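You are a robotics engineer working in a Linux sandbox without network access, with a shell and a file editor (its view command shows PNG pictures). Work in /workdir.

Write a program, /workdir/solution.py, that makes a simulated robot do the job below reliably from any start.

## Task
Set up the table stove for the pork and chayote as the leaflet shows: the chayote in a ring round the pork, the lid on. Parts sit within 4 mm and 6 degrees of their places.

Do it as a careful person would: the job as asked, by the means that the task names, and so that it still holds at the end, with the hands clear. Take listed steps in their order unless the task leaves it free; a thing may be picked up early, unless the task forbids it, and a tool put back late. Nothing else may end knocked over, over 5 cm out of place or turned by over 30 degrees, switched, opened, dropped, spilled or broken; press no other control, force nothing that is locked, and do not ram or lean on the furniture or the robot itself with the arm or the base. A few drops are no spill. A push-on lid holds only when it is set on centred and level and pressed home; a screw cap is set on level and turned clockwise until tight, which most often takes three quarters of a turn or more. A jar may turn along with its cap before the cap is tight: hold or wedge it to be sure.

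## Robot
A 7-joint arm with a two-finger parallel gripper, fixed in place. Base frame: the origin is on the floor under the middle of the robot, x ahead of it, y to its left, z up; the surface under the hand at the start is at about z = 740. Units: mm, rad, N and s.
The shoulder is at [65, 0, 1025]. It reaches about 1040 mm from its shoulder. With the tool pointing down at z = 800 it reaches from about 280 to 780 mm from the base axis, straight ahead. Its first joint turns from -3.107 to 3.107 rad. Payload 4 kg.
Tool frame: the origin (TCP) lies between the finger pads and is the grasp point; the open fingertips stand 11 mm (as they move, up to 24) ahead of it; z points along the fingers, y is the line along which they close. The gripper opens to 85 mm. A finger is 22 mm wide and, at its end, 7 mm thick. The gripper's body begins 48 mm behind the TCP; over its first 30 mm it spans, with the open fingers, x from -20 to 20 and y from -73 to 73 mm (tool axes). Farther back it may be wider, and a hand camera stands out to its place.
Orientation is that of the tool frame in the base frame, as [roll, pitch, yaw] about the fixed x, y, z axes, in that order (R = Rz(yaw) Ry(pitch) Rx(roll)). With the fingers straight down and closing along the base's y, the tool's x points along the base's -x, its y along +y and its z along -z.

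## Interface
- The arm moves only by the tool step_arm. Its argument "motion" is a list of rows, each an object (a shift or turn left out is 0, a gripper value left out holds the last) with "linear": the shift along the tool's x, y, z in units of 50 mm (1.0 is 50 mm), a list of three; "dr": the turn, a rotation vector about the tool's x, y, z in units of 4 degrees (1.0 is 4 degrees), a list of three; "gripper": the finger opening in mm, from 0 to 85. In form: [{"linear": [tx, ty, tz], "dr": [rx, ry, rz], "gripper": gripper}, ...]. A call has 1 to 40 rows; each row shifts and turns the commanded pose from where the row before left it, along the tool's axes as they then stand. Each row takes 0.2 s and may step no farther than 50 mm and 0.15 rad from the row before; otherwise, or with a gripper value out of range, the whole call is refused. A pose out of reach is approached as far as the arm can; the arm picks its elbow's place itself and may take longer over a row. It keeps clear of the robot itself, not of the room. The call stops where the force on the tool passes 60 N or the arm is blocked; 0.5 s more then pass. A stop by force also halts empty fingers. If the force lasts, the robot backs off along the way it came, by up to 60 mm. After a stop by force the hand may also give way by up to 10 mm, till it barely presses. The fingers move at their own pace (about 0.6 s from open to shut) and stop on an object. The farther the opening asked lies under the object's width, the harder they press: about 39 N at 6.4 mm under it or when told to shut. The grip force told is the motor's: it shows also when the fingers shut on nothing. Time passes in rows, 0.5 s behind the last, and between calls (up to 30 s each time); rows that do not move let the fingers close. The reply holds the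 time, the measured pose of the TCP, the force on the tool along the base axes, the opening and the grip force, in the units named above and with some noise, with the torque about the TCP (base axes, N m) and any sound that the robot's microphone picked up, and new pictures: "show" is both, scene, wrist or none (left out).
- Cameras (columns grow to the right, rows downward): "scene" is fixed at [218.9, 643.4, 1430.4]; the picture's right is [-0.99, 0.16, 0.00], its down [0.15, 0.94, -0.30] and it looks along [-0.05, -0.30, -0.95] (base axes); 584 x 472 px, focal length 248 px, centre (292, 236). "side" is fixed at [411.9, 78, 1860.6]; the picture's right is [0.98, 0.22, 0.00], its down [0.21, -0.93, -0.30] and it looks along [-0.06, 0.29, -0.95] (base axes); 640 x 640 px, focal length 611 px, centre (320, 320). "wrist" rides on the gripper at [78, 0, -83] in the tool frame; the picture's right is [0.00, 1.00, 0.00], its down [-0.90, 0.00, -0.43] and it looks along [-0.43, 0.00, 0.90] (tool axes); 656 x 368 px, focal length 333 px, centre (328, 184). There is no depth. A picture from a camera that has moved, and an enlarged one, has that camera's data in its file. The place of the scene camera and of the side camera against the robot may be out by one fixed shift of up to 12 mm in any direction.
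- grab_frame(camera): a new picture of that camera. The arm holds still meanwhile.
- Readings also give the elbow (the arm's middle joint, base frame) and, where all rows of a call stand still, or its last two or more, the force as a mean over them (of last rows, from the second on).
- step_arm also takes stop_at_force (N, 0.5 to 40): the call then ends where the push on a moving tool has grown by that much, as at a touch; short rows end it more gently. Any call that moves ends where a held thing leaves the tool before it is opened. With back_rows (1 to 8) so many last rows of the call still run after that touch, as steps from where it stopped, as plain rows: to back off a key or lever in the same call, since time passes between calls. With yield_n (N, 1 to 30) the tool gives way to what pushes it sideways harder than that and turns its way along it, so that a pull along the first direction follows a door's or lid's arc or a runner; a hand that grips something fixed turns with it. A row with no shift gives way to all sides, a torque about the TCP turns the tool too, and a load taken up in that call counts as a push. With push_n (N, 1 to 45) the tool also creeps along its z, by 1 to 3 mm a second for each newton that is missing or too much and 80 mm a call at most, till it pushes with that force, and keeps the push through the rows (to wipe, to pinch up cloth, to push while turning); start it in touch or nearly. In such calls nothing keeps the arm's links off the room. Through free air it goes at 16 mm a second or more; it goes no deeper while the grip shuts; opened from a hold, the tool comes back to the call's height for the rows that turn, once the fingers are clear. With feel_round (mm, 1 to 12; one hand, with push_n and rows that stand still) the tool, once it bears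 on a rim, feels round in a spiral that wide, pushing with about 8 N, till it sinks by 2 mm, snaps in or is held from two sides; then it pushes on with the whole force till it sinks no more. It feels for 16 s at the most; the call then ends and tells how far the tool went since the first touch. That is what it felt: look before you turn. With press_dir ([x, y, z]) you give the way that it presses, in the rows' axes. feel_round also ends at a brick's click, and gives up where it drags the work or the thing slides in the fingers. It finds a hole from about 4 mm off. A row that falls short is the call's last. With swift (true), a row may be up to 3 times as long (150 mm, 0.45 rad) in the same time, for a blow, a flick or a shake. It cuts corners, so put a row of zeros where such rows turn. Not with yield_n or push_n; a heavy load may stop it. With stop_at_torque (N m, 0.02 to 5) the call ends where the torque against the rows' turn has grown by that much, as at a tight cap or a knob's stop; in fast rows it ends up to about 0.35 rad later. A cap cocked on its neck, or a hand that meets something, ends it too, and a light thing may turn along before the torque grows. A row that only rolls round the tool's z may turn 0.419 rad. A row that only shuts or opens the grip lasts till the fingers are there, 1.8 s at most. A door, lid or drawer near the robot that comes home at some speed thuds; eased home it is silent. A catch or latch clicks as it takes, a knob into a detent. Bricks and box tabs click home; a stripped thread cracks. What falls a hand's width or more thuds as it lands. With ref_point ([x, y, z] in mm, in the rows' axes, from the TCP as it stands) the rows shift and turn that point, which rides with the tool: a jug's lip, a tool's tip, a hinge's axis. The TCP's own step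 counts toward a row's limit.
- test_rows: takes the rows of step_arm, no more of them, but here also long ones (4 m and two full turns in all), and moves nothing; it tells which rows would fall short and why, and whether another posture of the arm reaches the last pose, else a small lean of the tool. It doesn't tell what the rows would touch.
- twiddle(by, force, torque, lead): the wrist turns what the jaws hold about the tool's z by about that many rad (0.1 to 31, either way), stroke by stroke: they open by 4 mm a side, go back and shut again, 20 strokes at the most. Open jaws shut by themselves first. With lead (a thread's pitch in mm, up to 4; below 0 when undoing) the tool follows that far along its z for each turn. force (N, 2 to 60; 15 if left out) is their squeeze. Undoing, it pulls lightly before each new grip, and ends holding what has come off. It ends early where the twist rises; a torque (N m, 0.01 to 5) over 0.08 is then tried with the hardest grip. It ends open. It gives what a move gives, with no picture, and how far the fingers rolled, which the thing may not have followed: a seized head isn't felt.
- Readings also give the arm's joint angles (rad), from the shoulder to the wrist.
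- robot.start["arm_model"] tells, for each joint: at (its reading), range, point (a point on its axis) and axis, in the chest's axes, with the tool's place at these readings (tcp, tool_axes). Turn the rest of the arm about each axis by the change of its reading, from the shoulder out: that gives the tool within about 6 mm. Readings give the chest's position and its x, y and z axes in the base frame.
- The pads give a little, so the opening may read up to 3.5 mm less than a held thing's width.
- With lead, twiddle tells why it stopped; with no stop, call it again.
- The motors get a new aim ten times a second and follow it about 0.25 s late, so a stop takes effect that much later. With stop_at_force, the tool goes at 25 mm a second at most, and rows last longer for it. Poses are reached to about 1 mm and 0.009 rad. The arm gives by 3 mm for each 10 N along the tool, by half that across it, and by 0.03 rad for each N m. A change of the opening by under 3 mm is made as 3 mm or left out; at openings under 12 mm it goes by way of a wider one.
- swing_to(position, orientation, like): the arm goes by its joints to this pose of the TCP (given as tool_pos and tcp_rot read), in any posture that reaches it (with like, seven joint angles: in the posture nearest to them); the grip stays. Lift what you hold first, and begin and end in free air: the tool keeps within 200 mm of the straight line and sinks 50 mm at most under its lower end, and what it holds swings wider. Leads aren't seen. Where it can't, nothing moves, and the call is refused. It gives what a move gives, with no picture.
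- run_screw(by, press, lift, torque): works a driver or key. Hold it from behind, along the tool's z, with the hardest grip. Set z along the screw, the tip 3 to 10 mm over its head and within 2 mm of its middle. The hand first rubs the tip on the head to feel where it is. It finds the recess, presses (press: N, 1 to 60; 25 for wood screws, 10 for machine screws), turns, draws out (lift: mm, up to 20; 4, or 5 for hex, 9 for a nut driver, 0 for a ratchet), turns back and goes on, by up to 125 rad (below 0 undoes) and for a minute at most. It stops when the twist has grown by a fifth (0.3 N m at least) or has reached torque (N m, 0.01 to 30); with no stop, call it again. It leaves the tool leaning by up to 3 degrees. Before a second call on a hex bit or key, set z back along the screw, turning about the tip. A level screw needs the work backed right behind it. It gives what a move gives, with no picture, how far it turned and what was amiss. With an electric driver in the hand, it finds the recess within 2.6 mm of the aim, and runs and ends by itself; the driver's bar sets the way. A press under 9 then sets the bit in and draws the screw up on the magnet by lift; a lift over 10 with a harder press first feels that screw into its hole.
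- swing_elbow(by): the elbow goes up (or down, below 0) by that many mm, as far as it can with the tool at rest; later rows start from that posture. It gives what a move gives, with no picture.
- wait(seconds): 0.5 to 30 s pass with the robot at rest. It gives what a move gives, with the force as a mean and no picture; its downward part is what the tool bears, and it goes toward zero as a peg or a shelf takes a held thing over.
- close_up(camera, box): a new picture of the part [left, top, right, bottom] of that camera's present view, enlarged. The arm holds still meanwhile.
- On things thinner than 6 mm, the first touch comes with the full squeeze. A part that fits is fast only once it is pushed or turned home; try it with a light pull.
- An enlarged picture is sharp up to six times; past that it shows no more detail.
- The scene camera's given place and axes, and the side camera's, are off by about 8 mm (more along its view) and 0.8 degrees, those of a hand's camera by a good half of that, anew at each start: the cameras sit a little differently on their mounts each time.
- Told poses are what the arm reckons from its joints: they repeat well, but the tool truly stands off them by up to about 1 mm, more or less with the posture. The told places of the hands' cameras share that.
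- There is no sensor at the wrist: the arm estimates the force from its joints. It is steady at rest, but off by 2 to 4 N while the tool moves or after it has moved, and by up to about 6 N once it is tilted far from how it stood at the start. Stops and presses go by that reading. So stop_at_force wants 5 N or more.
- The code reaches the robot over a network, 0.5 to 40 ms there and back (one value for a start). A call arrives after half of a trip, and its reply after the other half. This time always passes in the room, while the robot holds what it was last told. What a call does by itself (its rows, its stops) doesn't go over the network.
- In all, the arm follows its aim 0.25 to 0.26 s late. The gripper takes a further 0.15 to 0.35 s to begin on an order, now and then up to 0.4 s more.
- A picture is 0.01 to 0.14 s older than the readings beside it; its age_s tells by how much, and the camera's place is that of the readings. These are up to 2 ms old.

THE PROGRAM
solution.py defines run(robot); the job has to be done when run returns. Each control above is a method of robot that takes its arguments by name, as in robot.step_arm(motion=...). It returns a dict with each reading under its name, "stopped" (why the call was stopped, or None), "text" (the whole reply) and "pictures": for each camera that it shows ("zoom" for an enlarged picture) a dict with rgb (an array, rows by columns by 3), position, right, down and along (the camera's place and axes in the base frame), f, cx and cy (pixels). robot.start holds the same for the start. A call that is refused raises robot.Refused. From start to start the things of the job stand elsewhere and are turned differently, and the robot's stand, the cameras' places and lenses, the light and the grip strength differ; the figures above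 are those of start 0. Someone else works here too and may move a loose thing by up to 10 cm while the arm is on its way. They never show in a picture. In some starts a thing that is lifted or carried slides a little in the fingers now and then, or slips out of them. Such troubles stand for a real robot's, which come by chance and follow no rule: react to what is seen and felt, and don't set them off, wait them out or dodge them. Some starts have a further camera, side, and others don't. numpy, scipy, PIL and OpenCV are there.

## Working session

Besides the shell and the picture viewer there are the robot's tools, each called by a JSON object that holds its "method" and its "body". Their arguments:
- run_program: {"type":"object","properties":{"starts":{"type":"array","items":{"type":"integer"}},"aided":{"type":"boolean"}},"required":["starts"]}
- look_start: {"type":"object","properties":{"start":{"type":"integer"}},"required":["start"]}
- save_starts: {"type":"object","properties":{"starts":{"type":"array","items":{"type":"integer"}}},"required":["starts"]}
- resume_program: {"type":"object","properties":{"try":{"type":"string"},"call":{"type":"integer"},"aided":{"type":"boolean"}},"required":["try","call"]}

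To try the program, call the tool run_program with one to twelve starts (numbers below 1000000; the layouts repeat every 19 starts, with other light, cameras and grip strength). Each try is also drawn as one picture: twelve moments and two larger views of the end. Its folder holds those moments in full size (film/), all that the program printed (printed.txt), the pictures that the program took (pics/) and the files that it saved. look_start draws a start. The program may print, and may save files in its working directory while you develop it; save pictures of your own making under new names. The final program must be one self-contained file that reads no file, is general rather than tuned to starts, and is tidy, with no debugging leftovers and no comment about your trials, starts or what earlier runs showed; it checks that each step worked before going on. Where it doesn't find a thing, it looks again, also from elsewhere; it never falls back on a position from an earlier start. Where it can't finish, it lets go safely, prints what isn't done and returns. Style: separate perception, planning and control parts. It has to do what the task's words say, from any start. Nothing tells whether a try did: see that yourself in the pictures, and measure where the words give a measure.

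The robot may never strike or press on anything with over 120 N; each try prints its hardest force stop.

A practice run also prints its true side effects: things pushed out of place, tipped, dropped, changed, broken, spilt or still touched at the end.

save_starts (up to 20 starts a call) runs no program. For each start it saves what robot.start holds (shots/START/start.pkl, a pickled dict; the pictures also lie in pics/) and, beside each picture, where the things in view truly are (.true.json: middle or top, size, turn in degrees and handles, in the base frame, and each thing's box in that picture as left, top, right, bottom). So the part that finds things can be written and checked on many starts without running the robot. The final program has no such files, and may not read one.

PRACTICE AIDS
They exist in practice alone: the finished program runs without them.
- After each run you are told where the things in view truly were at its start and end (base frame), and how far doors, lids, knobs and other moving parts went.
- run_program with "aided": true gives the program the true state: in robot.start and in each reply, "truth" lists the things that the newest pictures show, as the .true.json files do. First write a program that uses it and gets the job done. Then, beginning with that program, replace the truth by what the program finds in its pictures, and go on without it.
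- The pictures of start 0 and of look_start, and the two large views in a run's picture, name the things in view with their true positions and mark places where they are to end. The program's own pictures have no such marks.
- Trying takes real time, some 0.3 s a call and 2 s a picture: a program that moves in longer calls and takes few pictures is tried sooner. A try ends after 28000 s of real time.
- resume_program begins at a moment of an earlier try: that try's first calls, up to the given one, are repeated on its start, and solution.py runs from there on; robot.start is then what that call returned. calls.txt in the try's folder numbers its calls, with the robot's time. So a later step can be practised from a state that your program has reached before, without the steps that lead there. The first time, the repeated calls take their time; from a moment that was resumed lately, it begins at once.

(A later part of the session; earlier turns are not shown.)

```bash
cd /workdir; sed -n 1080,1560p solution.py
```

```text
        seats = [(0, turn(z=a) @ shift(53, 0, 18)) for a in range(45, 360, 90)]
        return rigid_grasps(seats, 5.8, (28,))
    if kind is BURNER:
        seats = [(z / 3, upright(0, 0, z, a)) for z in (3, 6) for a in range(0, 180, 20)]
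        return rigid_grasps(seats, 55, (72, 63))
    if kind is LID:
        return rigid_grasps([(0, upright(0, 0, 35, a)) for a in range(0, 180, 20)], 35.5, (55,))
    if kind is PAN:
        seats = [(abs(a) / 25, turn(z=a) @ shift(0, -105.6, 34) @ turn(x=9))
                 for a in range(-171, 180, 18) if abs(a) > 20]
        grasps = rigid_grasps(seats, 3.5, (26,))
        for grasp in grasps:
            grasp.cost += 2 * (grasp.pose[1, 0] > 0)        # the camera would miss the handle
        return grasps
    if kind is CHAYOTE:
        closings = [(0, -4.2, -5), (0.2, -4.2, 0), (5, 91.3, 0)]
        return food_grasps(kind, (-1, 0, -2), closings, (2.5, -1))
    return food_grasps(kind, (0, 0, 0), [(0, 95.5, 0), (3, 0, 0)], (5, 2, -1))


@dataclass
class Plan:
    thing: Thing
    grasp: Grasp
    goals: list
    take: np.ndarray    # the tool at the part
    put: np.ndarray     # the tool at the goal
    retreat: float      # how far the hand comes and goes along its fingers at the part
    cost: float


def corridor(tool, length):
    """How a held part leaves a place: straight up, then back along the fingers."""
    lifted = shift(z=22) @ tool
    return [lifted, raised(lifted @ shift(z=22 - length), 0)]


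def hand_corners(gap):
    return np.vstack([fingers(round(gap)).corners, PALM.corners])


def hand_bottom(tool, gap):
    return apply(tool, hand_corners(gap))[:, 2].min()


def crowding(poses, gap, obstacles, least_room=0.3):
    """0 if the hand has room at all the poses, more where it is tight, infinite if it collides."""
    room = np.inf
    for pose in poses:
        local = apply(inv(pose), obstacles)
        local = local[(abs(local[:, 0]) < 125) & (abs(local[:, 1]) < 90) & (local[:, 2] < 35)]
        room = min(room, fingers(round(gap)).distance(local).min(initial=room),
                   PALM.distance(local[local[:, 2] < -45]).min(initial=np.inf) - 4)
        if room < least_room:
            return np.inf
    return 8 * max(0.0, 1 - room / 5) ** 2


def taking_cost(scene, thing, grasp, obstacles):
    """The cost of reaching the part with a grasp, and the length of the straight way in."""
    take = thing.pose @ grasp.pose
    lowest = min(hand_bottom(take, grasp.width), hand_bottom(take, grasp.opening))
    if lowest < min(thing.kind.bottom(thing.pose), scene.table + BOARD) + 1.5:
        return np.inf, APPROACH
    cost = 6 * ramp(lowest, scene.table + BOARD + 2, scene.table + BOARD - 3)
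    for failed in thing.failed_grasps:
        cost += 8 * ramp(apart(grasp.pose, failed.pose)[1], 50, 0)
    for retreat in (APPROACH, 3 * APPROACH):
        way_in = [take @ shift(z=-back) for back in np.linspace(0, retreat, 5)]
        if strain(way_in[-1]) == np.inf:
            break
        above = [raised(way_in[-1], way_in[-1][2, 3] + up) for up in (35, 70, 110)]
        tight = crowding(way_in + corridor(take, retreat) + above, grasp.opening, obstacles)
        if tight < np.inf:
            return cost + tight, retreat
    return np.inf, APPROACH


def leaning_cost(tool):
    lean = 180 - tilt(tool)
    return lean / 10 if lean < 58 else np.inf


def working_strain(tool):
    return max(strain(tool), strain(tool @ shift(z=-APPROACH)))


def putting_cost(put, grasp, obstacles, least_room=0.3):
    poses = [put @ shift(z=-back) for back in (0, 12, 30, APPROACH)] + corridor(put, APPROACH)
    return crowding(poses, grasp.release, obstacles, least_room)


def nearby(points, pose):
    return points[norm(points[:, :2] - pose[:2, 3], axis=1) < 330]


def plan_transfer(scene, thing, goals):
    """The cheapest way to bring the part to one of the goals, each a cost and a pose; or None."""
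    obstacles, options = scene.obstacles(thing), []
    for grasp in grasps_of(thing.kind):
        take = thing.pose @ grasp.pose
        if leaning_cost(take) < np.inf and (cost := working_strain(take)) < np.inf:
            cost += grasp.cost + leaning_cost(take)
            options += [(cost + extra + leaning_cost(goal @ grasp.pose), grasp, goal)
                        for extra, goal in goals]
    around, takings, best = nearby(obstacles, thing.pose), {}, None
    for cost, grasp, goal in sorted(options, key=lambda option: option[0]):
        limit = best.cost if best else np.inf
        if cost >= limit:
            break
        if grasp not in takings:
            takings[grasp] = taking_cost(scene, thing, grasp, around)
        taking, retreat = takings[grasp]
        cost, put = cost + taking, goal @ grasp.pose
        if cost < limit and hand_bottom(put, grasp.width) > thing.kind.bottom(goal) + 1:
            cost += working_strain(put)
            if cost < limit:
                cost += putting_cost(put, grasp, nearby(obstacles, goal))
            if cost < limit:
                best = Plan(thing, grasp, goals, thing.pose @ grasp.pose, put, retreat, cost)
    return best


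def settled_hold(kind, grasp, gripped, seen):
    """How the part will sit in the hand once it rests.

    The pads centre and align it, and a rigid part's sag across them springs back; of the other
    changes that the camera sees, those count that stand out of its noise.
    """
    gripped = shift(y=-apply(gripped, grasp.spot)[1]) @ gripped
    pads = shift(*apply(gripped, grasp.spot))
    change = step_between(pads, seen @ inv(gripped) @ pads)
    noise = np.array((0.6, 0.6, 0.6, 3, 1, 4) if kind.soft else (0.6, 3, 0.6, 6, 0.4, 0.6))
    return nudged(pads, change * ramp(abs(change), noise, 2 * noise)) @ inv(pads) @ gripped


def plan_put(scene, thing, hold, grasp, goals, planned):
    """The tool's pose near the planned one for the part as it really sits in the hand; or None."""
    obstacles, best, least = nearby(scene.obstacles(thing), planned), None, np.inf
    for cost, goal in goals:
        put = goal @ inv(hold)
        angle = apart(put, planned)[1]
        if angle < 30:
            cost += leaning_cost(put) + working_strain(put) + angle / 20
            if cost < least:
                cost += putting_cost(put, grasp, obstacles, -1.5)
            if cost < least:
                best, least = put, cost
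    return best


def carrying_way(scene, thing, hold, start, end):
    """Up, across and down, just high enough for the hand and its load to clear everything."""
    def cells(points):
        return tuple(np.clip(points[:, :2] / 10 + 150, 0, 299).astype(int).T)

    obstacles, heights = scene.obstacles(thing), np.full((300, 300), scene.table + 2 * BOARD)
    np.maximum.at(heights, cells(obstacles), obstacles[:, 2])
    heights = ndimage.maximum_filter(heights, 5) + 20
    load = np.vstack([apply(hold, thing.kind.cloud[::15]), hand_corners(85)])
    lowest = max(start[2, 3], end[2, 3])
    for height in np.arange(lowest, max(lowest, OVERHEAD) + 70, 12):
        ends = raised(start, height), raised(end, height)
        swept = np.vstack([apply(pose, load) for pose in way(*ends, 25, 6, wrist_twist(start))])
        if (swept[:, 2] > heights[cells(swept)]).all():
            break
    return [*ends, end]


def equivalent_goals(kind, goal):
    """Ways to set a part down that end at the goal: turned if it is symmetric, leaning if food.

    A leaning piece rights itself about a point under its middle as it is let go.
    """
    if kind.soft:
        pivot, floor = shift(z=0.45 * kind.bottom(np.eye(4))), kind.bottom(goal)
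        leans = product((0, -3, -6, -7.5, -9, -12, 3, 6), (0, -4, 4, -8, 8))
        return [(abs(x) / 3 + abs(y) / 2,
                 kind.resting(goal @ pivot @ turn(x, y) @ inv(pivot), floor)) for x, y in leans]
    if kind.spin_axis == 1:
        return [(abs(roll) / 3, goal @ turn(y=roll)) for roll in (0, -15, 15, -30, 30)]
    return [(0, goal @ turn(z=yaw)) for yaw in np.arange(0, 360, max(kind.period, 15))]


def staging_spots(scene, thing):
    """Free, level spots within easy reach."""
    others, extent = scene.others(thing), norm(thing.kind.body.corners, axis=1).max()

    def room(spot):
        return min(other.distance(spot + (0, 0, z)) for other in others for z in (10, 150)) - extent

    def merit(spot):
        return min(room(spot), 70) - abs(norm(spot[:2] - SHOULDER[:2]) - 450) / 20

    spots = sorted((spot for spot in scene.level_spots if room(spot) > 15), key=merit)[-3:]
    if not thing.kind.soft and not thing.placed:
        spots.append(np.r_[thing.origin[:2], thing.origin[2] + thing.kind.bottom(np.eye(4))])
    return spots


def staging_goals(scene, thing):
    """Poses from which the part is easier to take: elsewhere, turned, or more upright."""
    kind, yaws = thing.kind, range(-180, 180, 30)
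    if kind is PAN:
        return [(abs(yaw) / 8, scene.stove.pose @ PAN_PLACE @ turn(z=yaw))
                for yaw in range(-45, 136, 15) if abs(yaw) > 15]
    goals = []
    for spot, yaw in product(staging_spots(scene, thing), yaws):
        turns = [(0, turn(z=yaw))]
        if kind.soft and tilt(thing.pose) > 60:
            turns += [(roll / 4, turn(z=yaw) @ turn(x=sign * roll)) for roll in (20, 40, 90)
                      for sign in (-1, 1) if roll < tilt(thing.pose) - 30]
            turns.append((25, turn(z=yaw) @ frame(thing.pose[:3, :3], 0)))
        for cost, orientation in turns:
            pose = kind.resting(shift(*spot) @ orientation, spot[2] + 1)
            outward = apply(turn(z=-heading(spot - SHOULDER)), pose[:3, 2])[0]
            if np.greater(apart(pose, thing.pose), (30, 45)).any():
                goals.append((cost + 6 * abs(outward), pose))
    return goals


def misfit(thing, goal):
    """Distance and angle of a part from its goal, leaving out what its symmetry hides.

    A part that rests in its place has the right height, so 2 mm are put down to the camera.
    """
    kind, change = thing.kind, inv(goal) @ thing.pose
    if kind.spin_axis is not None:
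        angle = np.degrees(np.arccos(min(1, change[kind.spin_axis, kind.spin_axis])))
    else:
        angle = min(apart(change, turn(z=yaw))[1] for yaw in np.arange(0, 360, kind.period))
    x, y, z = thing.origin - goal[:3, 3]
    return norm([x, y, 1.6 * max(0.0, abs(z) - 2)]), angle


# ======================================================================================
# Control
# ======================================================================================

class Blocked(Exception):
    """The arm did not get where it was sent."""


class Slipped(Exception):
    """The held part left the fingers."""


class Moved(Exception):
    """The part is no longer where it was measured."""


class Unfinished(Exception):
    """The job cannot go on."""


class Arm:
    """Moves the tool; its pose is the told one, corrected for the joints' zeros."""

    def __init__(self, robot):
        self.robot, self.calibration = robot, Calibration()
        self.holding = False
        self._read(robot.start)

    def _read(self, reply):
        axes = Rotation.from_euler("xyz", reply["tcp_rot"]).as_matrix()
        self.told = frame(axes, reply["tool_pos"])
        self.gap, self.squeeze = reply["finger_gap"], reply["gripper_force"]
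        self.joints, self.elbow = np.degrees(reply["joint angles"]), np.array(reply["elbow"])
        self.stopped = reply["stopped"] or ""

    @property
    def hinges(self):
        """The axes of all joints but the first and the last."""
        model, hinges = self.robot.start["arm_model"], []
        link = shift(*self.robot.start["chest position"])
        for point, axis, angle in zip(np.array(model["point"]), np.array(model["axis"]),
                                      self.joints - np.degrees(model["at"])):
            hinges.append((apply(link, point), link[:3, :3] @ axis))
            link = link @ shift(*point) @ turn(*angle * axis) @ shift(*-point)
        return np.array(hinges[1:-1])

    @property
    def pose(self):
        return nudged(self.told, levers(self.told, self.hinges) @ self.calibration.zeros)

    def _aim(self, goal):
        """The told pose at which the tool is about at the goal."""
        error = self.told @ inv(self.pose)
        return frame((error @ goal)[:3, :3], (goal + self.told - self.pose)[:3, 3])

    def _rows(self, aims, pace):
        rows, here, twist = [], self.told, self.joints[6]
        for aim in aims:
            for pose in way(here, aim, pace, min(8.0, pace / 5), twist):
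                step = step_between(here, pose)
                rows.append({"linear": list(step[:3] / 50), "dr": list(step[3:] / 4)})
                here, twist = pose, twist + wrapped(wrist_twist(pose) - twist)
            rows.append({"linear": [0, 0, 0]})
        return rows

    def _check_arrival(self, aim):
        if np.greater(apart(self.told, aim), (4, 2.5)).any():
            raise Blocked(self.stopped or "the arm fell short of a pose")

    def _run(self, rows, **options):
        for first in range(0, len(rows), 40):
            self._read(self.robot.step_arm(motion=rows[first:first + 40], **options))
            if self.holding and ("left the tool" in self.stopped or not self.feels_part()):
                self.holding = False
                raise Slipped
            if self.stopped:
                return

    def feels_part(self):
        return self.gap > 1.2 and self.squeeze > 1.0

    def is_at(self, goal, distance=4.0):
        off, angle = apart(self.pose, goal)
        return off < distance and angle < 2.5

    def move(self, *goals, pace=45.0):
        """Through free air; the pace is the length of a row."""
        aims = [self._aim(goal) for goal in goals]
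        self._run(self._rows(aims, pace))
        self._check_arrival(aims[-1])

    def travel(self, goal):
        """High over everything, by way of the joints where the straight way falls short.

        It ends with the elbow up, and leaning away from the scene camera's mast if that is near.
        """
        mast_side = np.sign(self.robot.start["pictures"]["scene"]["position"][1])
        bearing = heading(wrist(goal))
        swivel = 22 * mast_side if bearing * mast_side > 65 else 0
        try:
            self.move(goal)
        except Blocked:
            self.swing(goal, swivel)
        aside = apply(turn(z=-bearing), self.elbow - SHOULDER)[1]
        wound_up = abs(self.joints[0]) > 140 or abs(self.joints[2]) > (125 if swivel else 70)
        if wound_up or abs(aside + 3 * swivel) > 150 or (swivel and aside * mast_side > -20):
            self.swing(goal, swivel)

    def swing(self, goal, swivel=0.0):
        aim = self._aim(goal)
        angles = Rotation.from_matrix(aim[:3, :3]).as_euler("xyz")
        with suppress(self.robot.Refused):
            self._read(self.robot.swing_to(position=list(aim[:3, 3]), orientation=list(angles),
                                           like=list(np.radians(posture(aim, swivel)))))
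        self._check_arrival(aim)

    def creep(self, goal, force=7.0, pace=4.0):
        """Slowly, till there or in touch; tells whether it got there.

        The force reading is rough, so a stop counts only if a second go gains no ground.
        """
        for _ in range(6):
            before = apart(self.pose, goal)[0]
            self._run(self._rows([self._aim(goal)], pace), stop_at_force=force)
            if not self.stopped or self.is_at(goal, 1.0):
                return self.is_at(goal)
            if before - apart(self.pose, goal)[0] < 1.0:
                break
        return False

    def close(self, gap):
        self._run([{"gripper": float(gap)}])
        if self.gap > gap + 1 and self.squeeze < 3:
            self._run([{"linear": [0, 0, 0]}] * 3)
        self.holding = self.feels_part()

    def open(self, gap):
        self.holding = False
        for _ in range(2):
            if abs(self.gap - gap) > 1.5:
                self._run([{"gripper": float(gap)}])

    def view(self, window=None):
        """The hand camera's view, or an enlarged window of it."""
        if window is None:
            picture = self.robot.grab_frame(camera="wrist")["pictures"]["wrist"]
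        else:
            picture = self.robot.close_up(camera="wrist", box=window)["pictures"]["zoom"]
        return View(picture, self.told, self.hinges, self.gap, self.calibration)


class Eyes:
    """Moves the hand camera about and keeps the scene up to date."""
    CLOSE_VIEWS = ((0, 28), (-30, 0), (0, -28))
    WIDE_VIEWS = ((5, 16), (-22, 0), (5, -16))
    TURNED_VIEWS = ((-25, 10, 150), (0, 22, 90), (12, 0, 0),
                    (-25, 0, 0), (0, -22, -90), (-25, -10, -150))
    SIDESTEPS = ((0, 1), (-15, 1), (-25, 0.5), (15, 1), (15, 0.5), (20, 0))

    def __init__(self, arm, scene):
        self.arm, self.scene, self.calibration = arm, scene, arm.calibration
        self.album = None       # all views of a survey, while it lasts

    def snap(self, target=None, radius=None):
        """A view from where the hand is, enlarged round the target if there is one."""
        window = None
        if radius is not None:
            whole = self.arm.robot.start["pictures"]["wrist"]
            size = np.array(np.shape(whole["rgb"])[1::-1])
            local = apply(inv(self.arm.pose @ CAMERA), target)
            half = size / 2 * np.clip(2 * radius * whole["f"] / local[2] / size[1], 1 / 6, 1)
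            middle = np.clip(local[:2] / local[2] * whole["f"] + size / 2, half, size - half)
            window = [int(edge) for edge in (*middle - half, *middle + half)]
        return self.arm.view(window)

    def snap_ahead(self, thing):
        """A view of a part at the fingers."""
        return self.snap(thing.origin, 45 if thing.kind.soft else None)

    def views(self, target, slants, radius=None, height=OVERHEAD):
        """Views from those of the slants that the arm gets to, else one from where it is."""
        poses = [viewpoint(target, *slant, height=height) for slant in slants]
        poses = [pose for pose in poses if pose is not None]
        if poses and apart(self.arm.pose, poses[-1]) < apart(self.arm.pose, poses[0]):
            poses.reverse()
        views = []
        for pose in poses:
            with suppress(Blocked):
                self.arm.travel(pose)
            if np.less(apart(self.arm.pose, pose), (70, 15)).all():
                views.append(self.snap(target, radius))
        if self.album is not None:
            self.album += views
        return views or [self.snap()]

    def close_views(self, target, radius, others):
        """Three views, each shifted a little where something would hide the target."""
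        def hidden(slant):
            tool = viewpoint(target, *slant)
            if tool is None:
                return np.inf
            eye, spots = (tool @ CAMERA)[:3, 3], target + circle(18, 0, sides=8)
            return sum(thing.hides(spots, eye).sum() for thing in others if not thing.kind.soft)

        slants = [min(((beyond + more, left * share) for more, share in self.SIDESTEPS), key=hidden)
                  for beyond, left in self.CLOSE_VIEWS]
        return self.views(target, slants, radius, max(OVERHEAD, target[2] + 1.6 * radius))

    def sweep(self, offset=0.0):
        """Views of all that the arm can reach."""
        places = [(620, a) for a in range(-50, 101, 25)] + [(370, a) for a in range(85, -56, -35)]
        views = []
        for radius, angle in places:
            target = apply(upright(*SHOULDER[:2], TABLE, angle + offset), (radius, 0, 0))
            views += self.views(target, [(-10 if radius > 500 else 5, 0)], height=TABLE + 400)
        return views

    def survey(self):
        """Finds the stove and the parts round it, and calibrates the camera on them."""
        for offset in (0, 12, 6):
            self.album = []
            views = self.sweep(offset)
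            self.calibration.balance(views)
            if self._find_stove(views):
                break
        else:
            raise Unfinished("the stove was not found")
        scene = self.scene
        kinds = [PAN, COVER, LID, SUPPORT, CARTRIDGE, BURNER]
        for kinds in (kinds, kinds + [CHAYOTE, PORK]):
            for kind in filter(scene.lacks, kinds):
                self._discover(kind, views, scene.stove.origin, 750, [scene.table + BOARD])
            calibrate(scene.things, self.album, (4, 2.5, 1.5, 1, 0.8))
        for kind in filter(scene.lacks, kinds):
            self.search(kind)
        self.album = None

    def _find_stove(self, views):
        pose, _ = best_fit(STOVE, rough_poses(STOVE, views, SHOULDER, 900, TABLE), views, [])
        if pose is None:
            return False
        stove = Thing(STOVE, pose, placed=True)
        views = self.views(apply(pose, (-20, 0, 70)), self.TURNED_VIEWS)
        for _ in range(2):
            pose, _ = best_fit(STOVE, stove.alternatives, views, [])
            if pose is None:
```

```bash
cd /workdir; sed -n 1560,1990p solution.py
```

```text
            if pose is None:
                return False
            stove.pose = upright(*pose[:2, 3], TABLE, heading(pose[:, 0]))
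            calibrate([stove], self.album, FAR + NEAR)
        if fit(STOVE, stove.pose, views)[1] < 0.7:
            self.calibration.adjust(-self.calibration.deviation)
            return False
        self.scene.things.append(stove)
        return True

    def _discover(self, kind, views, middle, radius, floors):
        """Adds the missing parts of a kind that wide views show."""
        if not kind.soft:
            pose = find_part(kind, views, middle, radius, floors, self.scene.things)
            if pose is not None:
                self.scene.things.append(Thing(kind, pose))
            return
        tried = []
        for floor in floors:
            for spot in food_spots(kind, views, middle, radius, floor):
                known = tried + [piece.origin for piece in self.scene.all(kind)]
                if (self.scene.lacks(kind) and self.scene.could_lie_at(spot)
                        and all(norm(spot[:2] - other[:2]) > 22 for other in known)):
                    tried.append(spot)
                    self.inspect_food(spot)

    def search(self, kind, near=None):
        """Looks for missing parts: where one was last, then everywhere."""
        floors = self.scene.table + np.array([BOARD, 80, 117] + [165] * (kind is LID))
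        if near is not None:
            target = np.r_[near[:2], self.scene.table + 40]
            views = self.views(target, self.WIDE_VIEWS, height=TABLE + (320 if kind.soft else 400))
            self._discover(kind, views, target, 330, floors)
        if self.scene.lacks(kind):
            self._discover(kind, self.sweep(12), self.scene.stove.origin, 750, floors)

    def inspect(self, thing):
        """Measures a part closely; forgets it, and returns False, if it is not there."""
        if thing.kind.soft:
            self.inspect_food(thing.origin)
            return thing in self.scene.things
        others = self.scene.others(thing)
        for _ in range(3):
            middle = thing.middle
            radius = max(norm(thing.corners - middle, axis=1).max() + 20, 100 * thing.placed)
            views = self.close_views(middle, radius, others)
            if thing.placed and not self._stands(self.scene.stove, views):
                self.inspect_stove()
            pose = measure_part(thing, views, others)
            if pose is None:
                break
            thing.update(pose)
            if norm(thing.middle - middle) < 25:
                return True
        self.scene.things.remove(thing)
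        return False

    def _sure_shift(self, base, pose):
        """How far a new fit of the stove or the pan lies from the last, less the noise."""
        covers = self.scene.all(PAN, LID) if base.kind is STOVE else self.scene.all(LID)
        distance, angle = apart(pose, base.pose)
        return max(distance, 1.6 * angle) - (3.5 if any(c.placed for c in covers) else 1.5)

    def _stands(self, base, views):
        """Whether the views show the stove or the pan still where it was."""
        others = self.scene.others(base)
        pose, share = fit(base.kind, base.pose, views, (5, 3) + NEAR, others, SLIDE)
        return share > 0.7 * base.kind.fair_fit and self._sure_shift(base, pose) < 1

    def inspect_food(self, middle, radius=60):
        """Measures all food round a point, afresh where a piece has moved."""
        scene = self.scene
        views = self.close_views(middle, radius + 20, scene.things)
        for piece in scene.all(CHAYOTE, PORK):
            if norm(piece.origin[:2] - middle[:2]) < radius:
                pose = measure_food(piece, views, scene.others(piece))
                if pose is None:
                    scene.things.remove(piece)
                else:
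                    piece.update(pose)
        for kind in (CHAYOTE, PORK):
            for spot in food_spots(kind, views, middle, 2 * radius, middle[2] - 12):
                if (scene.lacks(kind) and norm(spot[:2] - middle[:2]) < radius
                        and all(piece.distance(spot) > 4 for piece in scene.all(kind))):
                    pose, share = find_food(kind, views, spot, scene.things)
                    if share > kind.fair_fit:
                        scene.things.append(Thing(kind, pose))
        return views

    def inspect_dish(self):
        """Measures the food in the pan, and the pan too if it has moved."""
        views = self.inspect_food(self.scene.hob + (0, 0, 12), 95)
        for pan in self.scene.all(PAN):
            if not self._stands(pan, views):
                self.inspect(pan)

    def inspect_stove(self):
        """Measures the stove again; if it has moved, what is on it has moved along."""
        stove, aboard = self.scene.stove, [thing for thing in self.scene.things if thing.placed]
        views = self.views(stove.origin + (0, 0, 60), self.TURNED_VIEWS, height=TABLE + 360)
        best, best_share = None, 0.8 * STOVE.fair_fit
        for guess in [stove.pose] + rough_poses(STOVE, views, stove.origin, 300, self.scene.table):
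            moved = guess @ inv(stove.pose)
            load = [Thing(thing.kind, moved @ thing.pose) for thing in aboard if thing is not stove]
            guess = upright(*guess[:2, 3], self.scene.table, heading(guess[:, 0]))
            pose, share = fit(STOVE, guess, views, FAR + NEAR, load, SLIDE)
            if share > best_share and apart(pose, stove.pose)[1] < 45:
                best, best_share = pose, share
        if best is None:
            raise Unfinished("the stove was not found again")
        if self._sure_shift(stove, best) > 0:
            moved = best @ inv(stove.pose)
            for thing in aboard:
                thing.pose = moved @ thing.pose


class Hand:
    """Carries out a planned transfer, checking each stage."""

    def __init__(self, arm, eyes, scene):
        self.arm, self.eyes, self.scene = arm, eyes, scene

    def transfer(self, plan):
        """Tells whether the part was set down at the goal; if not, it is back where it lay."""
        thing, source = plan.thing, plan.thing.pose
        thing.failed_grasps.append(plan.grasp)
        self._pick(plan)
        take, hold = self.arm.pose, inv(self.arm.pose) @ source
        with suppress(Blocked):
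            self.arm.move(*corridor(take, plan.retreat), pace=12)
            self._carry(thing, hold, plan.put, APPROACH)
            if self._place(plan, hold):
                thing.failed_grasps.clear()
                return True

        self._carry(thing, hold, take, plan.retreat)
        self.arm.creep(corridor(take, plan.retreat)[0])
        self.arm.creep(take)
        thing.pose = source
        self._release(plan.grasp, plan.retreat)
        return False

    def _pick(self, plan):
        arm, thing, grasp = self.arm, plan.thing, plan.grasp
        before = plan.take @ shift(z=-plan.retreat)
        arm.travel(raised(before, OVERHEAD))
        arm.open(grasp.opening)
        arm.move(before, plan.take @ shift(z=-APPROACH), pace=30)
        self._confirm(thing, grasp)
        if not arm.creep(plan.take) and not arm.is_at(plan.take, 1.5):
            raise Blocked("the fingers met something")
        self._confirm(thing, grasp)
        arm.close(grasp.closing)
        if not arm.holding or abs(arm.gap - grasp.width) > 5:
            arm.open(grasp.opening)
            raise Blocked("the fingers missed the part")

    def _confirm(self, thing, grasp):
        """Checks that the spot to be gripped is where it was measured."""
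        view = self.eyes.snap_ahead(thing)
        seen = glimpse(thing, view, self.scene.others(thing))
        if seen is None:
            raise Moved
        drift = (apply(seen, grasp.spot) - apply(thing.pose, grasp.spot)) @ view.camera[:3, :3]
        if norm(drift * (1, 1, 0.3)) > 2 + len(thing.failed_grasps):
            raise Moved

    def _place(self, plan, hold):
        """Looks how the part sits in the hand, and sets it down accordingly."""
        thing = plan.thing
        thing.pose = self.arm.pose @ hold
        seen = glimpse(thing, self.eyes.snap_ahead(thing), self.scene.others(thing))
        if seen is None:
            return False
        hold = settled_hold(thing.kind, plan.grasp, hold, inv(self.arm.pose) @ seen)
        put = plan_put(self.scene, thing, hold, plan.grasp, plan.goals, plan.put)
        if put is None or not self._set_down(thing, put):
            return False
        thing.pose = self.arm.pose @ hold
        self._release(plan.grasp, APPROACH)
        return True

    def _carry(self, thing, hold, put, way_in):
        above = corridor(put, way_in)[-1]
        self.arm.move(*carrying_way(self.scene, thing, hold, self.arm.pose, above), pace=25)

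    def _set_down(self, thing, put):
        """Food goes down to its height; a rigid part till it sits, feeling about if it catches."""
        arm = self.arm
        arm.creep(corridor(put, APPROACH)[0])
        if thing.kind.soft:
            return arm.creep(put) or arm.is_at(put, 3.0)
        overshoot = 2 if thing.kind is PAN else 7       # the pan would tip rather than push back
        for offset in np.vstack([(0, 0, 0), circle(1.5, 0, sides=5), circle(3, 0, sides=8)]):
            spot = shift(*offset) @ put
            if offset.any():
                arm.move(shift(z=4) @ arm.pose, raised(spot, arm.pose[2, 3] + 4), pace=4)
            touched = not arm.creep(shift(z=-overshoot) @ spot, force=8, pace=2.5)
            height = arm.pose[2, 3] - put[2, 3]
            if height < 2.8:
                return touched or height > -4.5
        return False

    def _release(self, grasp, retreat):
        self.arm.open(grasp.release)
        self.withdraw(retreat)

    def withdraw(self, retreat=APPROACH):
        """Backs out along the fingers, then up."""
        arm = self.arm
        if arm.pose[2, 3] < OVERHEAD - 10:
            with suppress(Blocked):
                arm.move(arm.pose @ shift(z=-retreat), pace=12)
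            with suppress(Blocked):
                arm.move(raised(arm.pose, OVERHEAD), pace=35)

    def let_go(self):
        """Lowers what is held till it touches something, opens and backs out."""
        arm = self.arm
        if arm.holding:
            with suppress(Slipped):
                arm.creep(shift(z=TABLE + 25 - arm.pose[2, 3]) @ arm.pose, force=6)
            arm.open(min(85, arm.gap + 10))
        self.withdraw()


# ======================================================================================
# Job
# ======================================================================================

AIM, LIMIT = (2.4, 3.6), (3.6, 5.4)     # distance and angle: worth another go, and still right
PAN_AIM = (2.0, 1.6)                    # the food's places hang on the pan's
GOES, ROUNDS = 3, 14                    # for one place: tries at the aim, and tries in all


@dataclass(eq=False)
class Place:
    kind: Kind
    pose: np.ndarray    # in the stove's frame
    goes: int = 0
    rounds: int = 0


class Job:
    def __init__(self, robot):
        self.arm, self.scene = Arm(robot), Scene()
        self.eyes = Eyes(self.arm, self.scene)
        self.hand = Hand(self.arm, self.eyes, self.scene)
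        self.places = [Place(kind, pose) for kind, poses in STEPS for pose in poses]
        self.open_places = list(self.places)

    def run(self):
        """Works through the leaflet till each place is measured to be right."""
        ahead = apply(upright(*SHOULDER[:2], TABLE, heading(wrist(self.arm.pose))), (600, 0, 0))
        with suppress(Blocked):
            self.arm.swing(viewpoint(ahead, 0, 0, height=TABLE + 380))
        self.eyes.survey()
        while place := self._next_place():
            if place.kind is PAN and not place.rounds:
                self._clear_food_from_hob()
            place.rounds += 1
            if place.rounds > ROUNDS:
                raise Unfinished(f"a {place.kind.name} would not go into its place")
            self._work_on(place)
            if place.kind is LID and not self._is_right(place):
                self._uncover_dish()

    def _goal(self, place):
        """A place in the base frame; in the pan, halfway between the pan's and the stove's."""
        base = self.scene.stove.pose
        for pan in self.scene.all(PAN):
            if pan.placed and (place.kind.soft or place.kind is LID):
                offset = step_between(base @ PAN_PLACE, pan.pose) * (0.5, 0.5, 0, 0, 0, 0.5)
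                base = nudged(base @ PAN_PLACE, offset) @ inv(PAN_PLACE)
        return base @ place.pose

    def _occupant(self, place):
        """The part that lies at the place, well or badly."""
        goal = self._goal(place)
        near = [thing for thing in self.scene.all(place.kind) if misfit(thing, goal)[0] < 20]
        return min(near, key=lambda thing: misfit(thing, goal), default=None)

    def _is_right(self, place):
        """Once a part has met the aim, or had its goes, it only has to keep the limit."""
        thing = self._occupant(place)
        aim = PAN_AIM if place.kind is PAN else AIM
        allowed = aim if place.goes < GOES else LIMIT
        if thing and np.less(misfit(thing, self._goal(place)), allowed).all():
            place.goes = GOES
            return True
        return False

    def _next_place(self):
        """The leaflet's first open step; within it, parts that lie badly come first."""
        self.open_places = [place for place in self.places if not self._is_right(place)]
        step = [place for place in self.open_places if place.kind is self.open_places[0].kind]
        return min(step, key=lambda place: self._occupant(place) is None, default=None)

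    def _work_on(self, place):
        """Brings a part to the place, or first moves what hinders that."""
        goal, occupant = self._goal(place), self._occupant(place)
        goals = equivalent_goals(place.kind, goal)
        thing = occupant or self._handiest(place.kind, goals)
        strays = [other for other in self.scene.in_the_way(thing, goal) if self._is_spare(other)]
        if strays:
            if self._inspect(strays[0]):
                self._stage(strays[0])
        elif self._inspect(thing) and not self._is_right(place):
            plan = plan_transfer(self.scene, thing, goals)
            if plan:
                place.goes += self._execute(plan, True)
            elif occupant and place.goes < GOES:
                place.goes = GOES
            else:
                self._stage(thing)

    def _is_spare(self, thing):
        return all(self._occupant(place) is not thing
                   for place in self.places if place.kind is thing.kind)

    def _handiest(self, kind, goals):
        """Of the parts without a place, one that has fallen into the pan, else an easy one."""
        if not any(map(self._is_spare, self.scene.all(kind))):
            self.eyes.search(kind)
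        spare = list(filter(self._is_spare, self.scene.all(kind)))
        if not spare:
            raise Unfinished(f"a {kind.name} was not found")
        spare = [thing for thing in spare if norm(thing.origin - self.scene.hob) < 105] or spare
        best, least = spare[0], np.inf
        for thing in sorted(spare, key=lambda t: tilt(t.pose) // 5) if len(spare) > 1 else ():
            plan = plan_transfer(self.scene, thing, goals)
            if plan and plan.cost < least:
                best, least = thing, plan.cost
            if least < 6:
                break
        return best

    def _stage(self, thing):
        """Sets the part, or food that is in its way, down on a free spot."""
        neighbours = [piece for piece in self.scene.all(CHAYOTE, PORK)
                      if piece is not thing and thing.distance(piece.origin) < 45]
        for mover in [thing] + sorted(neighbours, key=lambda piece: thing.distance(piece.origin)):
            plan = plan_transfer(self.scene, mover, staging_goals(self.scene, mover))
            if plan:
                self._execute(plan, False)
                return

    def _clear_food_from_hob(self):
        """Moves food aside that the hand could not reach once the pan is on."""
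        pan = Thing(PAN, self.scene.stove.pose @ PAN_PLACE)
        later = Scene()
        for piece in self.scene.all(CHAYOTE, PORK):
            later.things = [thing for thing in self.scene.things if thing.kind is not PAN] + [pan]
            later.level_spots = self.scene.level_spots
            goals = equivalent_goals(piece.kind, later.stove.pose @ dict(STEPS)[piece.kind][0])
            if (piece in later.things and pan.distance(piece.origin + (0, 0, 140)) < 70
                    and not plan_transfer(later, piece, goals) and self._inspect(piece)):
                plan = plan_transfer(self.scene, piece, staging_goals(later, piece))
                if plan:
                    self._execute(plan, False)

    def _uncover_dish(self):
        """Takes a lid that lies badly off the pan, and measures the dish again."""
        def on_pan(lid):
            offset = lid.origin - self.scene.hob
            return norm(offset[:2]) < 150 and offset[2] > 0

        for lid in self.scene.all(LID):
            if on_pan(lid) and self._inspect(lid):
                self._stage(lid)
            if not on_pan(lid):
                self.eyes.inspect_dish()

    def _inspect(self, thing):
        """Measures a part; if it is gone, looks for it and returns False."""
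        last_seen = thing.origin
        if self.eyes.inspect(thing):
            return True
        if self.scene.lacks(thing.kind):
            self.eyes.search(thing.kind, last_seen)
        return False

    def _execute(self, plan, onto_stove):
        """Runs a transfer and measures what came of it; tells whether the part was set down."""
        thing, source = plan.thing, plan.thing.pose
        try:
            done = self.hand.transfer(plan)
        except Slipped:
            self._recover(plan)
            return False
        except (Blocked, Moved):
            self.hand.let_go()
            return False
        if not done:
            self.eyes.inspect_stove()
            return False
        self.scene.vacate(thing.kind, source)
        thing.placed = onto_stove
        if onto_stove and not thing.kind.soft:
            self._inspect(thing)
        if thing.kind is not LID and any(piece.placed for piece in self.scene.all(CHAYOTE, PORK)):
            self.eyes.inspect_dish()
        return True

    def _recover(self, plan):
        """Finds a part that has slipped, and measures again what it may have shifted."""
        kind, last_seen = plan.thing.kind, self.arm.pose[:3, 3]
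        self.arm.open(plan.grasp.opening)
        self.hand.withdraw()
        self.scene.things.remove(plan.thing)
        self.eyes.search(kind, last_seen)
        for other in self.scene.all(CARTRIDGE, COVER, SUPPORT, BURNER):
            exposed = other.placed and other.distance(last_seen) < 250 and self.scene.is_bare(other)
            if exposed and not kind.soft:
                self._inspect(other)


def run(robot):
    job = Job(robot)
    try:
        job.run()
    except (Unfinished, Blocked, robot.Refused) as reason:
        job.hand.let_go()
        names = dict.fromkeys(place.kind.name for place in job.open_places)
        print(f"Not done: {', '.join(names)} ({reason}).")
    else:
        print("The stove is set up; each part was measured in its place.")
```

```bash
cd /workdir/dev; cat off.py; cat verify.py; cat strip.py; cat build.py; cat ed.py; ls ../runs | tail -30
```

```text
"""offline helpers"""
import glob,time,pickle
from sol import *
from mont import mont
np.set_printoptions(suppress=True,precision=1,linewidth=190)
KN={'table stove':(STOVE,(0,-7,44)),'gas cartridge':(CARTRIDGE,(0,0,0)),'cartridge cover':(COVER,(0,0,32)),'stove pan support':(SUPPORT,(0,0,21)),'brass burner head':(BURNER,(0,0,8)),'small deep pan':(PAN,(0,-67.5,31)),'raw chayote piece':(CHAYOTE,(0,0,0)),'pork collar piece':(PORK,(0,0,0))}
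def terr(kind,pose,truth):
    c=[(norm(apply(pose,KN[t['name']][1])-t['centre']),i) for i,t in enumerate(truth) if t['name'] in KN and KN[t['name']][0] is kind]
    if not c: return 'no truth'
    t=truth[min(c)[1]]; d=apply(pose,KN[t['name']][1])-t['centre']; p=kind.period
    return 'd=%s yaw %.1f tilt %.0f/%d'%(d.round(1),(heading(pose[:,0])-t['yaw']+p/2)%p-p/2,tilt(pose),t['tilt'])
def load(pat):
    L=pickle.load(open(sorted(glob.glob(f'/workdir/runs/{pat}'))[-1]+'/log.pkl','rb')); cal=Calibration(); V=[]
    arm=Arm(type('R',(),dict(start=L[0])))
    for n,e in enumerate(L):
        if 'joint angles' in e: arm._read(e)
        for k,p in e['pictures'].items():
            v=View(dict(p,rgb=cv2.imdecode(p['rgb'],1)),e['tool'],arm.hinges,e['gap'],cal); v.tag=e['tag']; v.n=n; v.e=e; V.append(v)
    return L,V,cal
def draw(v,items,crop=None):
    im=v.rgb[...,::-1].copy(); s=1; lo=np.zeros(2)
    if crop:
        u=v.project(apply(items[0][1],items[0][0].body.corners)); u=np.clip(u,0,v.size); lo=u.min(0)-15; s=crop/((u.max(0)+15-lo).max())
        im=cv2.warpAffine(im,np.array([[s,0,-lo[0]*s],[0,s,-lo[1]*s]]),(crop,crop),flags=cv2.INTER_CUBIC)
    for kind,pose in items:
        eye=apply(inv(pose),v.eye); P,_=kind.outline.facing(eye); P=P[~kind.body.hides(P,eye,-.6)]
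        for p in (v.project(apply(pose,P))-lo)*s:
            if abs(p).max()<5000: cv2.circle(im,(int(round(p[0])),int(round(p[1]))),1 if crop else 0,(0,0,255),-1)
    return im
KINDS={k.name:k for k in (STOVE,CARTRIDGE,COVER,SUPPORT,BURNER,PAN,LID,CHAYOTE,PORK)}
def scene_at(L,n,cal=None):
    while 'scene' not in L[n]: n-=1
    sc=Scene(); sc.things=[Thing(KINDS[k],p,pl) for k,p,pl in L[n]['scene']]; sc.level_spots=L[n]['spots']
    if cal is not None: cal.seat,cal.gains,cal.zeros=(*L[n]['cal'],np.zeros(5))[:3]
    return sc
def ps(p): return 'None' if p is None else '%s y%.1f t%.1f'%(p[:3,3].round(1),heading(p[:,0]),tilt(p))
def nearest(sc,kind,p): return min(sc.all(kind),key=lambda t:norm(t.origin[:len(p)]-p))
from off import *
D={
105:"341 505 -37 421 452 -37 420 455 -38 306 541 -127 306 541 93 239 538 -88 264 486 -34 348 595 143 252 582 -130 298 608 -175 315 475 6 374 549 95 239 532 -83 360 501 51 323 563 142 317 516 21",
106:"404 581 -52 467 509 -52 467 511 -53 380 624 -143 379 625 -163 312 640 -102 312 634 -98 433 666 125 371 557 -8 446 616 81 326 583 -52 338 677 -144 387 691 169 420 572 38 353 635 -113 400 641 128",
107:"393 471 -46 464 407 -46 463 408 -47 365 511 44 364 512 -95 297 520 -96 297 514 -93 366 580 177 364 445 -2 431 513 89 316 465 -46 411 464 42 412 559 133 316 562 -136 338 520 -107 385 531 133",
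108:"324 534 -44 397 472 -45 396 474 -44 294 574 -134 293 574 -10 226 578 -94 246 526 -45 341 624 137 245 620 -137 291 641 179 226 573 -91 360 575 89 294 506 -1 341 527 44 267 580 -105 313 593 135",
109:"420 590 -45 493 527 -44 492 530 -45 389 630 45 390 630 87 323 636 -95 342 677 -137 437 678 132 321 628 -88 457 632 90 390 563 0 389 698 177 438 582 45 342 582 -44 363 636 -106 397 604 15",
110:"553 51 -92 558 -45 -92 558 -43 -92 561 100 -2 561 100 -134 520 153 -142 564 168 177 610 146 132 561 31 -2 495 102 -93 516 149 -137 608 52 43 631 98 88 513 53 -47 589 100 88 549 78 -32",
111:"571 251 -90 579 155 -90 579 158 -89 579 301 90 578 301 22 534 353 -139 529 348 -136 625 349 135 532 254 -48 626 255 44 511 300 -91 579 234 0 646 302 91 577 369 179 606 301 90 564 325 -151",
112:"567 95 -90 574 0 -90 573 2 -90 575 145 -90 574 145 -168 530 197 -140 642 146 91 621 194 134 573 212 179 621 99 44 526 97 -43 575 78 -2 507 145 -91 526 192 -137 602 145 90 560 121 -30",
113:"354 540 -48 423 473 -48 422 476 -48 327 583 42 326 582 68 258 592 -98 282 633 -139 322 516 -3 370 533 41 376 627 130 259 584 -94 329 649 176 394 579 87 277 538 -50 346 601 131 332 555 12",
114:"347 575 -40 425 519 -40 423 520 -40 314 613 49 313 613 48 246 613 -90 357 664 138 307 679 -177 270 561 -41 381 619 93 319 544 5 262 655 -132 365 570 50 248 607 -87 331 633 139 286 617 -102",
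116:"434 568 -42 510 509 -42 508 510 -42 402 607 48 402 607 -14 335 609 -92 406 539 1 358 557 -44 334 604 -87 470 611 93 398 674 -179 352 651 -133 446 657 135 452 562 46 411 580 16 421 627 137",
119:"317 553 -42 394 493 -42 391 496 -42 286 593 48 285 592 -152 218 596 -92 332 641 137 353 596 91 282 659 -179 236 638 -134 219 590 -90 336 548 47 240 542 -42 290 524 1 260 598 -102 304 613 138"}
K=[STOVE,CARTRIDGE,COVER,SUPPORT,BURNER,PAN]+[CHAYOTE]*8+[PORK]*2; Z=[784,785,806,831,828,883]+[871]*8+[866]*2; C={k:c for k,c in KN.values()}
for s,l in D.items():
    a=np.array(l.split(),float).reshape(-1,3); P={}
    for k,z,(x,y,w) in zip(K,Z,a): P.setdefault(k,[]).append(upright(x,y,z,w)@shift(*-np.array(C[k])))
    o=[]
    for k,gs in STEPS[:-1]:
        m=[min((misfit(Thing(k,p),P[STOVE][0]@g),i) for i,g in enumerate(gs)) for p in P[k]]; assert len({i for _,i in m})==len(m)
        o.append('%s %.1f/%.0f'%(k.name.replace(' piece','').split()[-1][:5],*np.max([x for x,_ in m],0)))
    m=[min(misfit(Thing(k,p),P[PAN][0]@inv(PAN_PLACE)@g) for g in dict(STEPS)[k]) for k in (CHAYOTE,PORK) for p in P[k]]
    print(s,*o,'| food vs pan %.1f/%.0f'%tuple(np.max(m,0)))
import glob,cv2,numpy as np,sys
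rows=[]
for a in sys.argv[2:]:
    s,lo,hi=a.split(':'); d=sorted(glob.glob(f'/workdir/runs/*_start{s}'))[-1]; ims=[]
    for f in sorted(glob.glob(d+'/pics/*.png')):
        n=f.split('/')[-1]
        if int(lo)<=int(n[:3])<=int(hi):
            im=cv2.resize(cv2.imread(f),(328,184),interpolation=cv2.INTER_AREA); cv2.putText(im,s+' '+n[:5],(3,15),0,0.55,(0,0,255),2); ims.append(im)
    ims+=[np.zeros_like(ims[0])]*(-len(ims)%6)
    rows+=[np.hstack(ims[i:i+6]) for i in range(0,len(ims),6)]
cv2.imwrite(sys.argv[1],np.vstack(rows))
"""build.py [dev files...]: concatenates src/* (+ dev wrappers) into solution.py"""
import sys,glob
s=''.join(open(f).read() for f in sorted(glob.glob('/workdir/dev/src/*.py')))
open('/workdir/dev/sol.py','w').write(s)
for f in sys.argv[1:]: s+='\n\n'+open('/workdir/dev/'+f).read()
open('/workdir/solution.py','w').write(s)
"""ed(file_no, old, new): exact unique replacement in src"""
import glob
def ed(n,old,new):
    f=glob.glob(f'/workdir/dev/src/{n}_*.py')[0] if isinstance(n,int) else '/workdir/dev/'+n
    s=open(f).read(); assert s.count(old)==1,(n,s.count(old),old[:70]); open(f,'w').write(s.replace(old,new))
def between(n,a,b,new):
    """replaces from the start of a up to the start of b"""
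    f=glob.glob(f'/workdir/dev/src/{n}_*.py')[0] if isinstance(n,int) else '/workdir/dev/'+n
    s=open(f).read(); assert s.count(a)==1,(n,s.count(a),a); i=s.index(a); j=s.index(b,i+1) if b else len(s)
    open(f,'w').write(s[:i]+new+s[j:])
019_start47
019_start49
019_start50
019_start51
019_start55
019_start56
020_start76
020_start77
020_start78
020_start79
020_start80
020_start81
020_start82
020_start83
020_start84
020_start85
020_start92
021_start105
021_start106
021_start107
021_start108
021_start109
021_start110
021_start111
021_start112
021_start113
021_start114
021_start116
021_start119
022_start116
```

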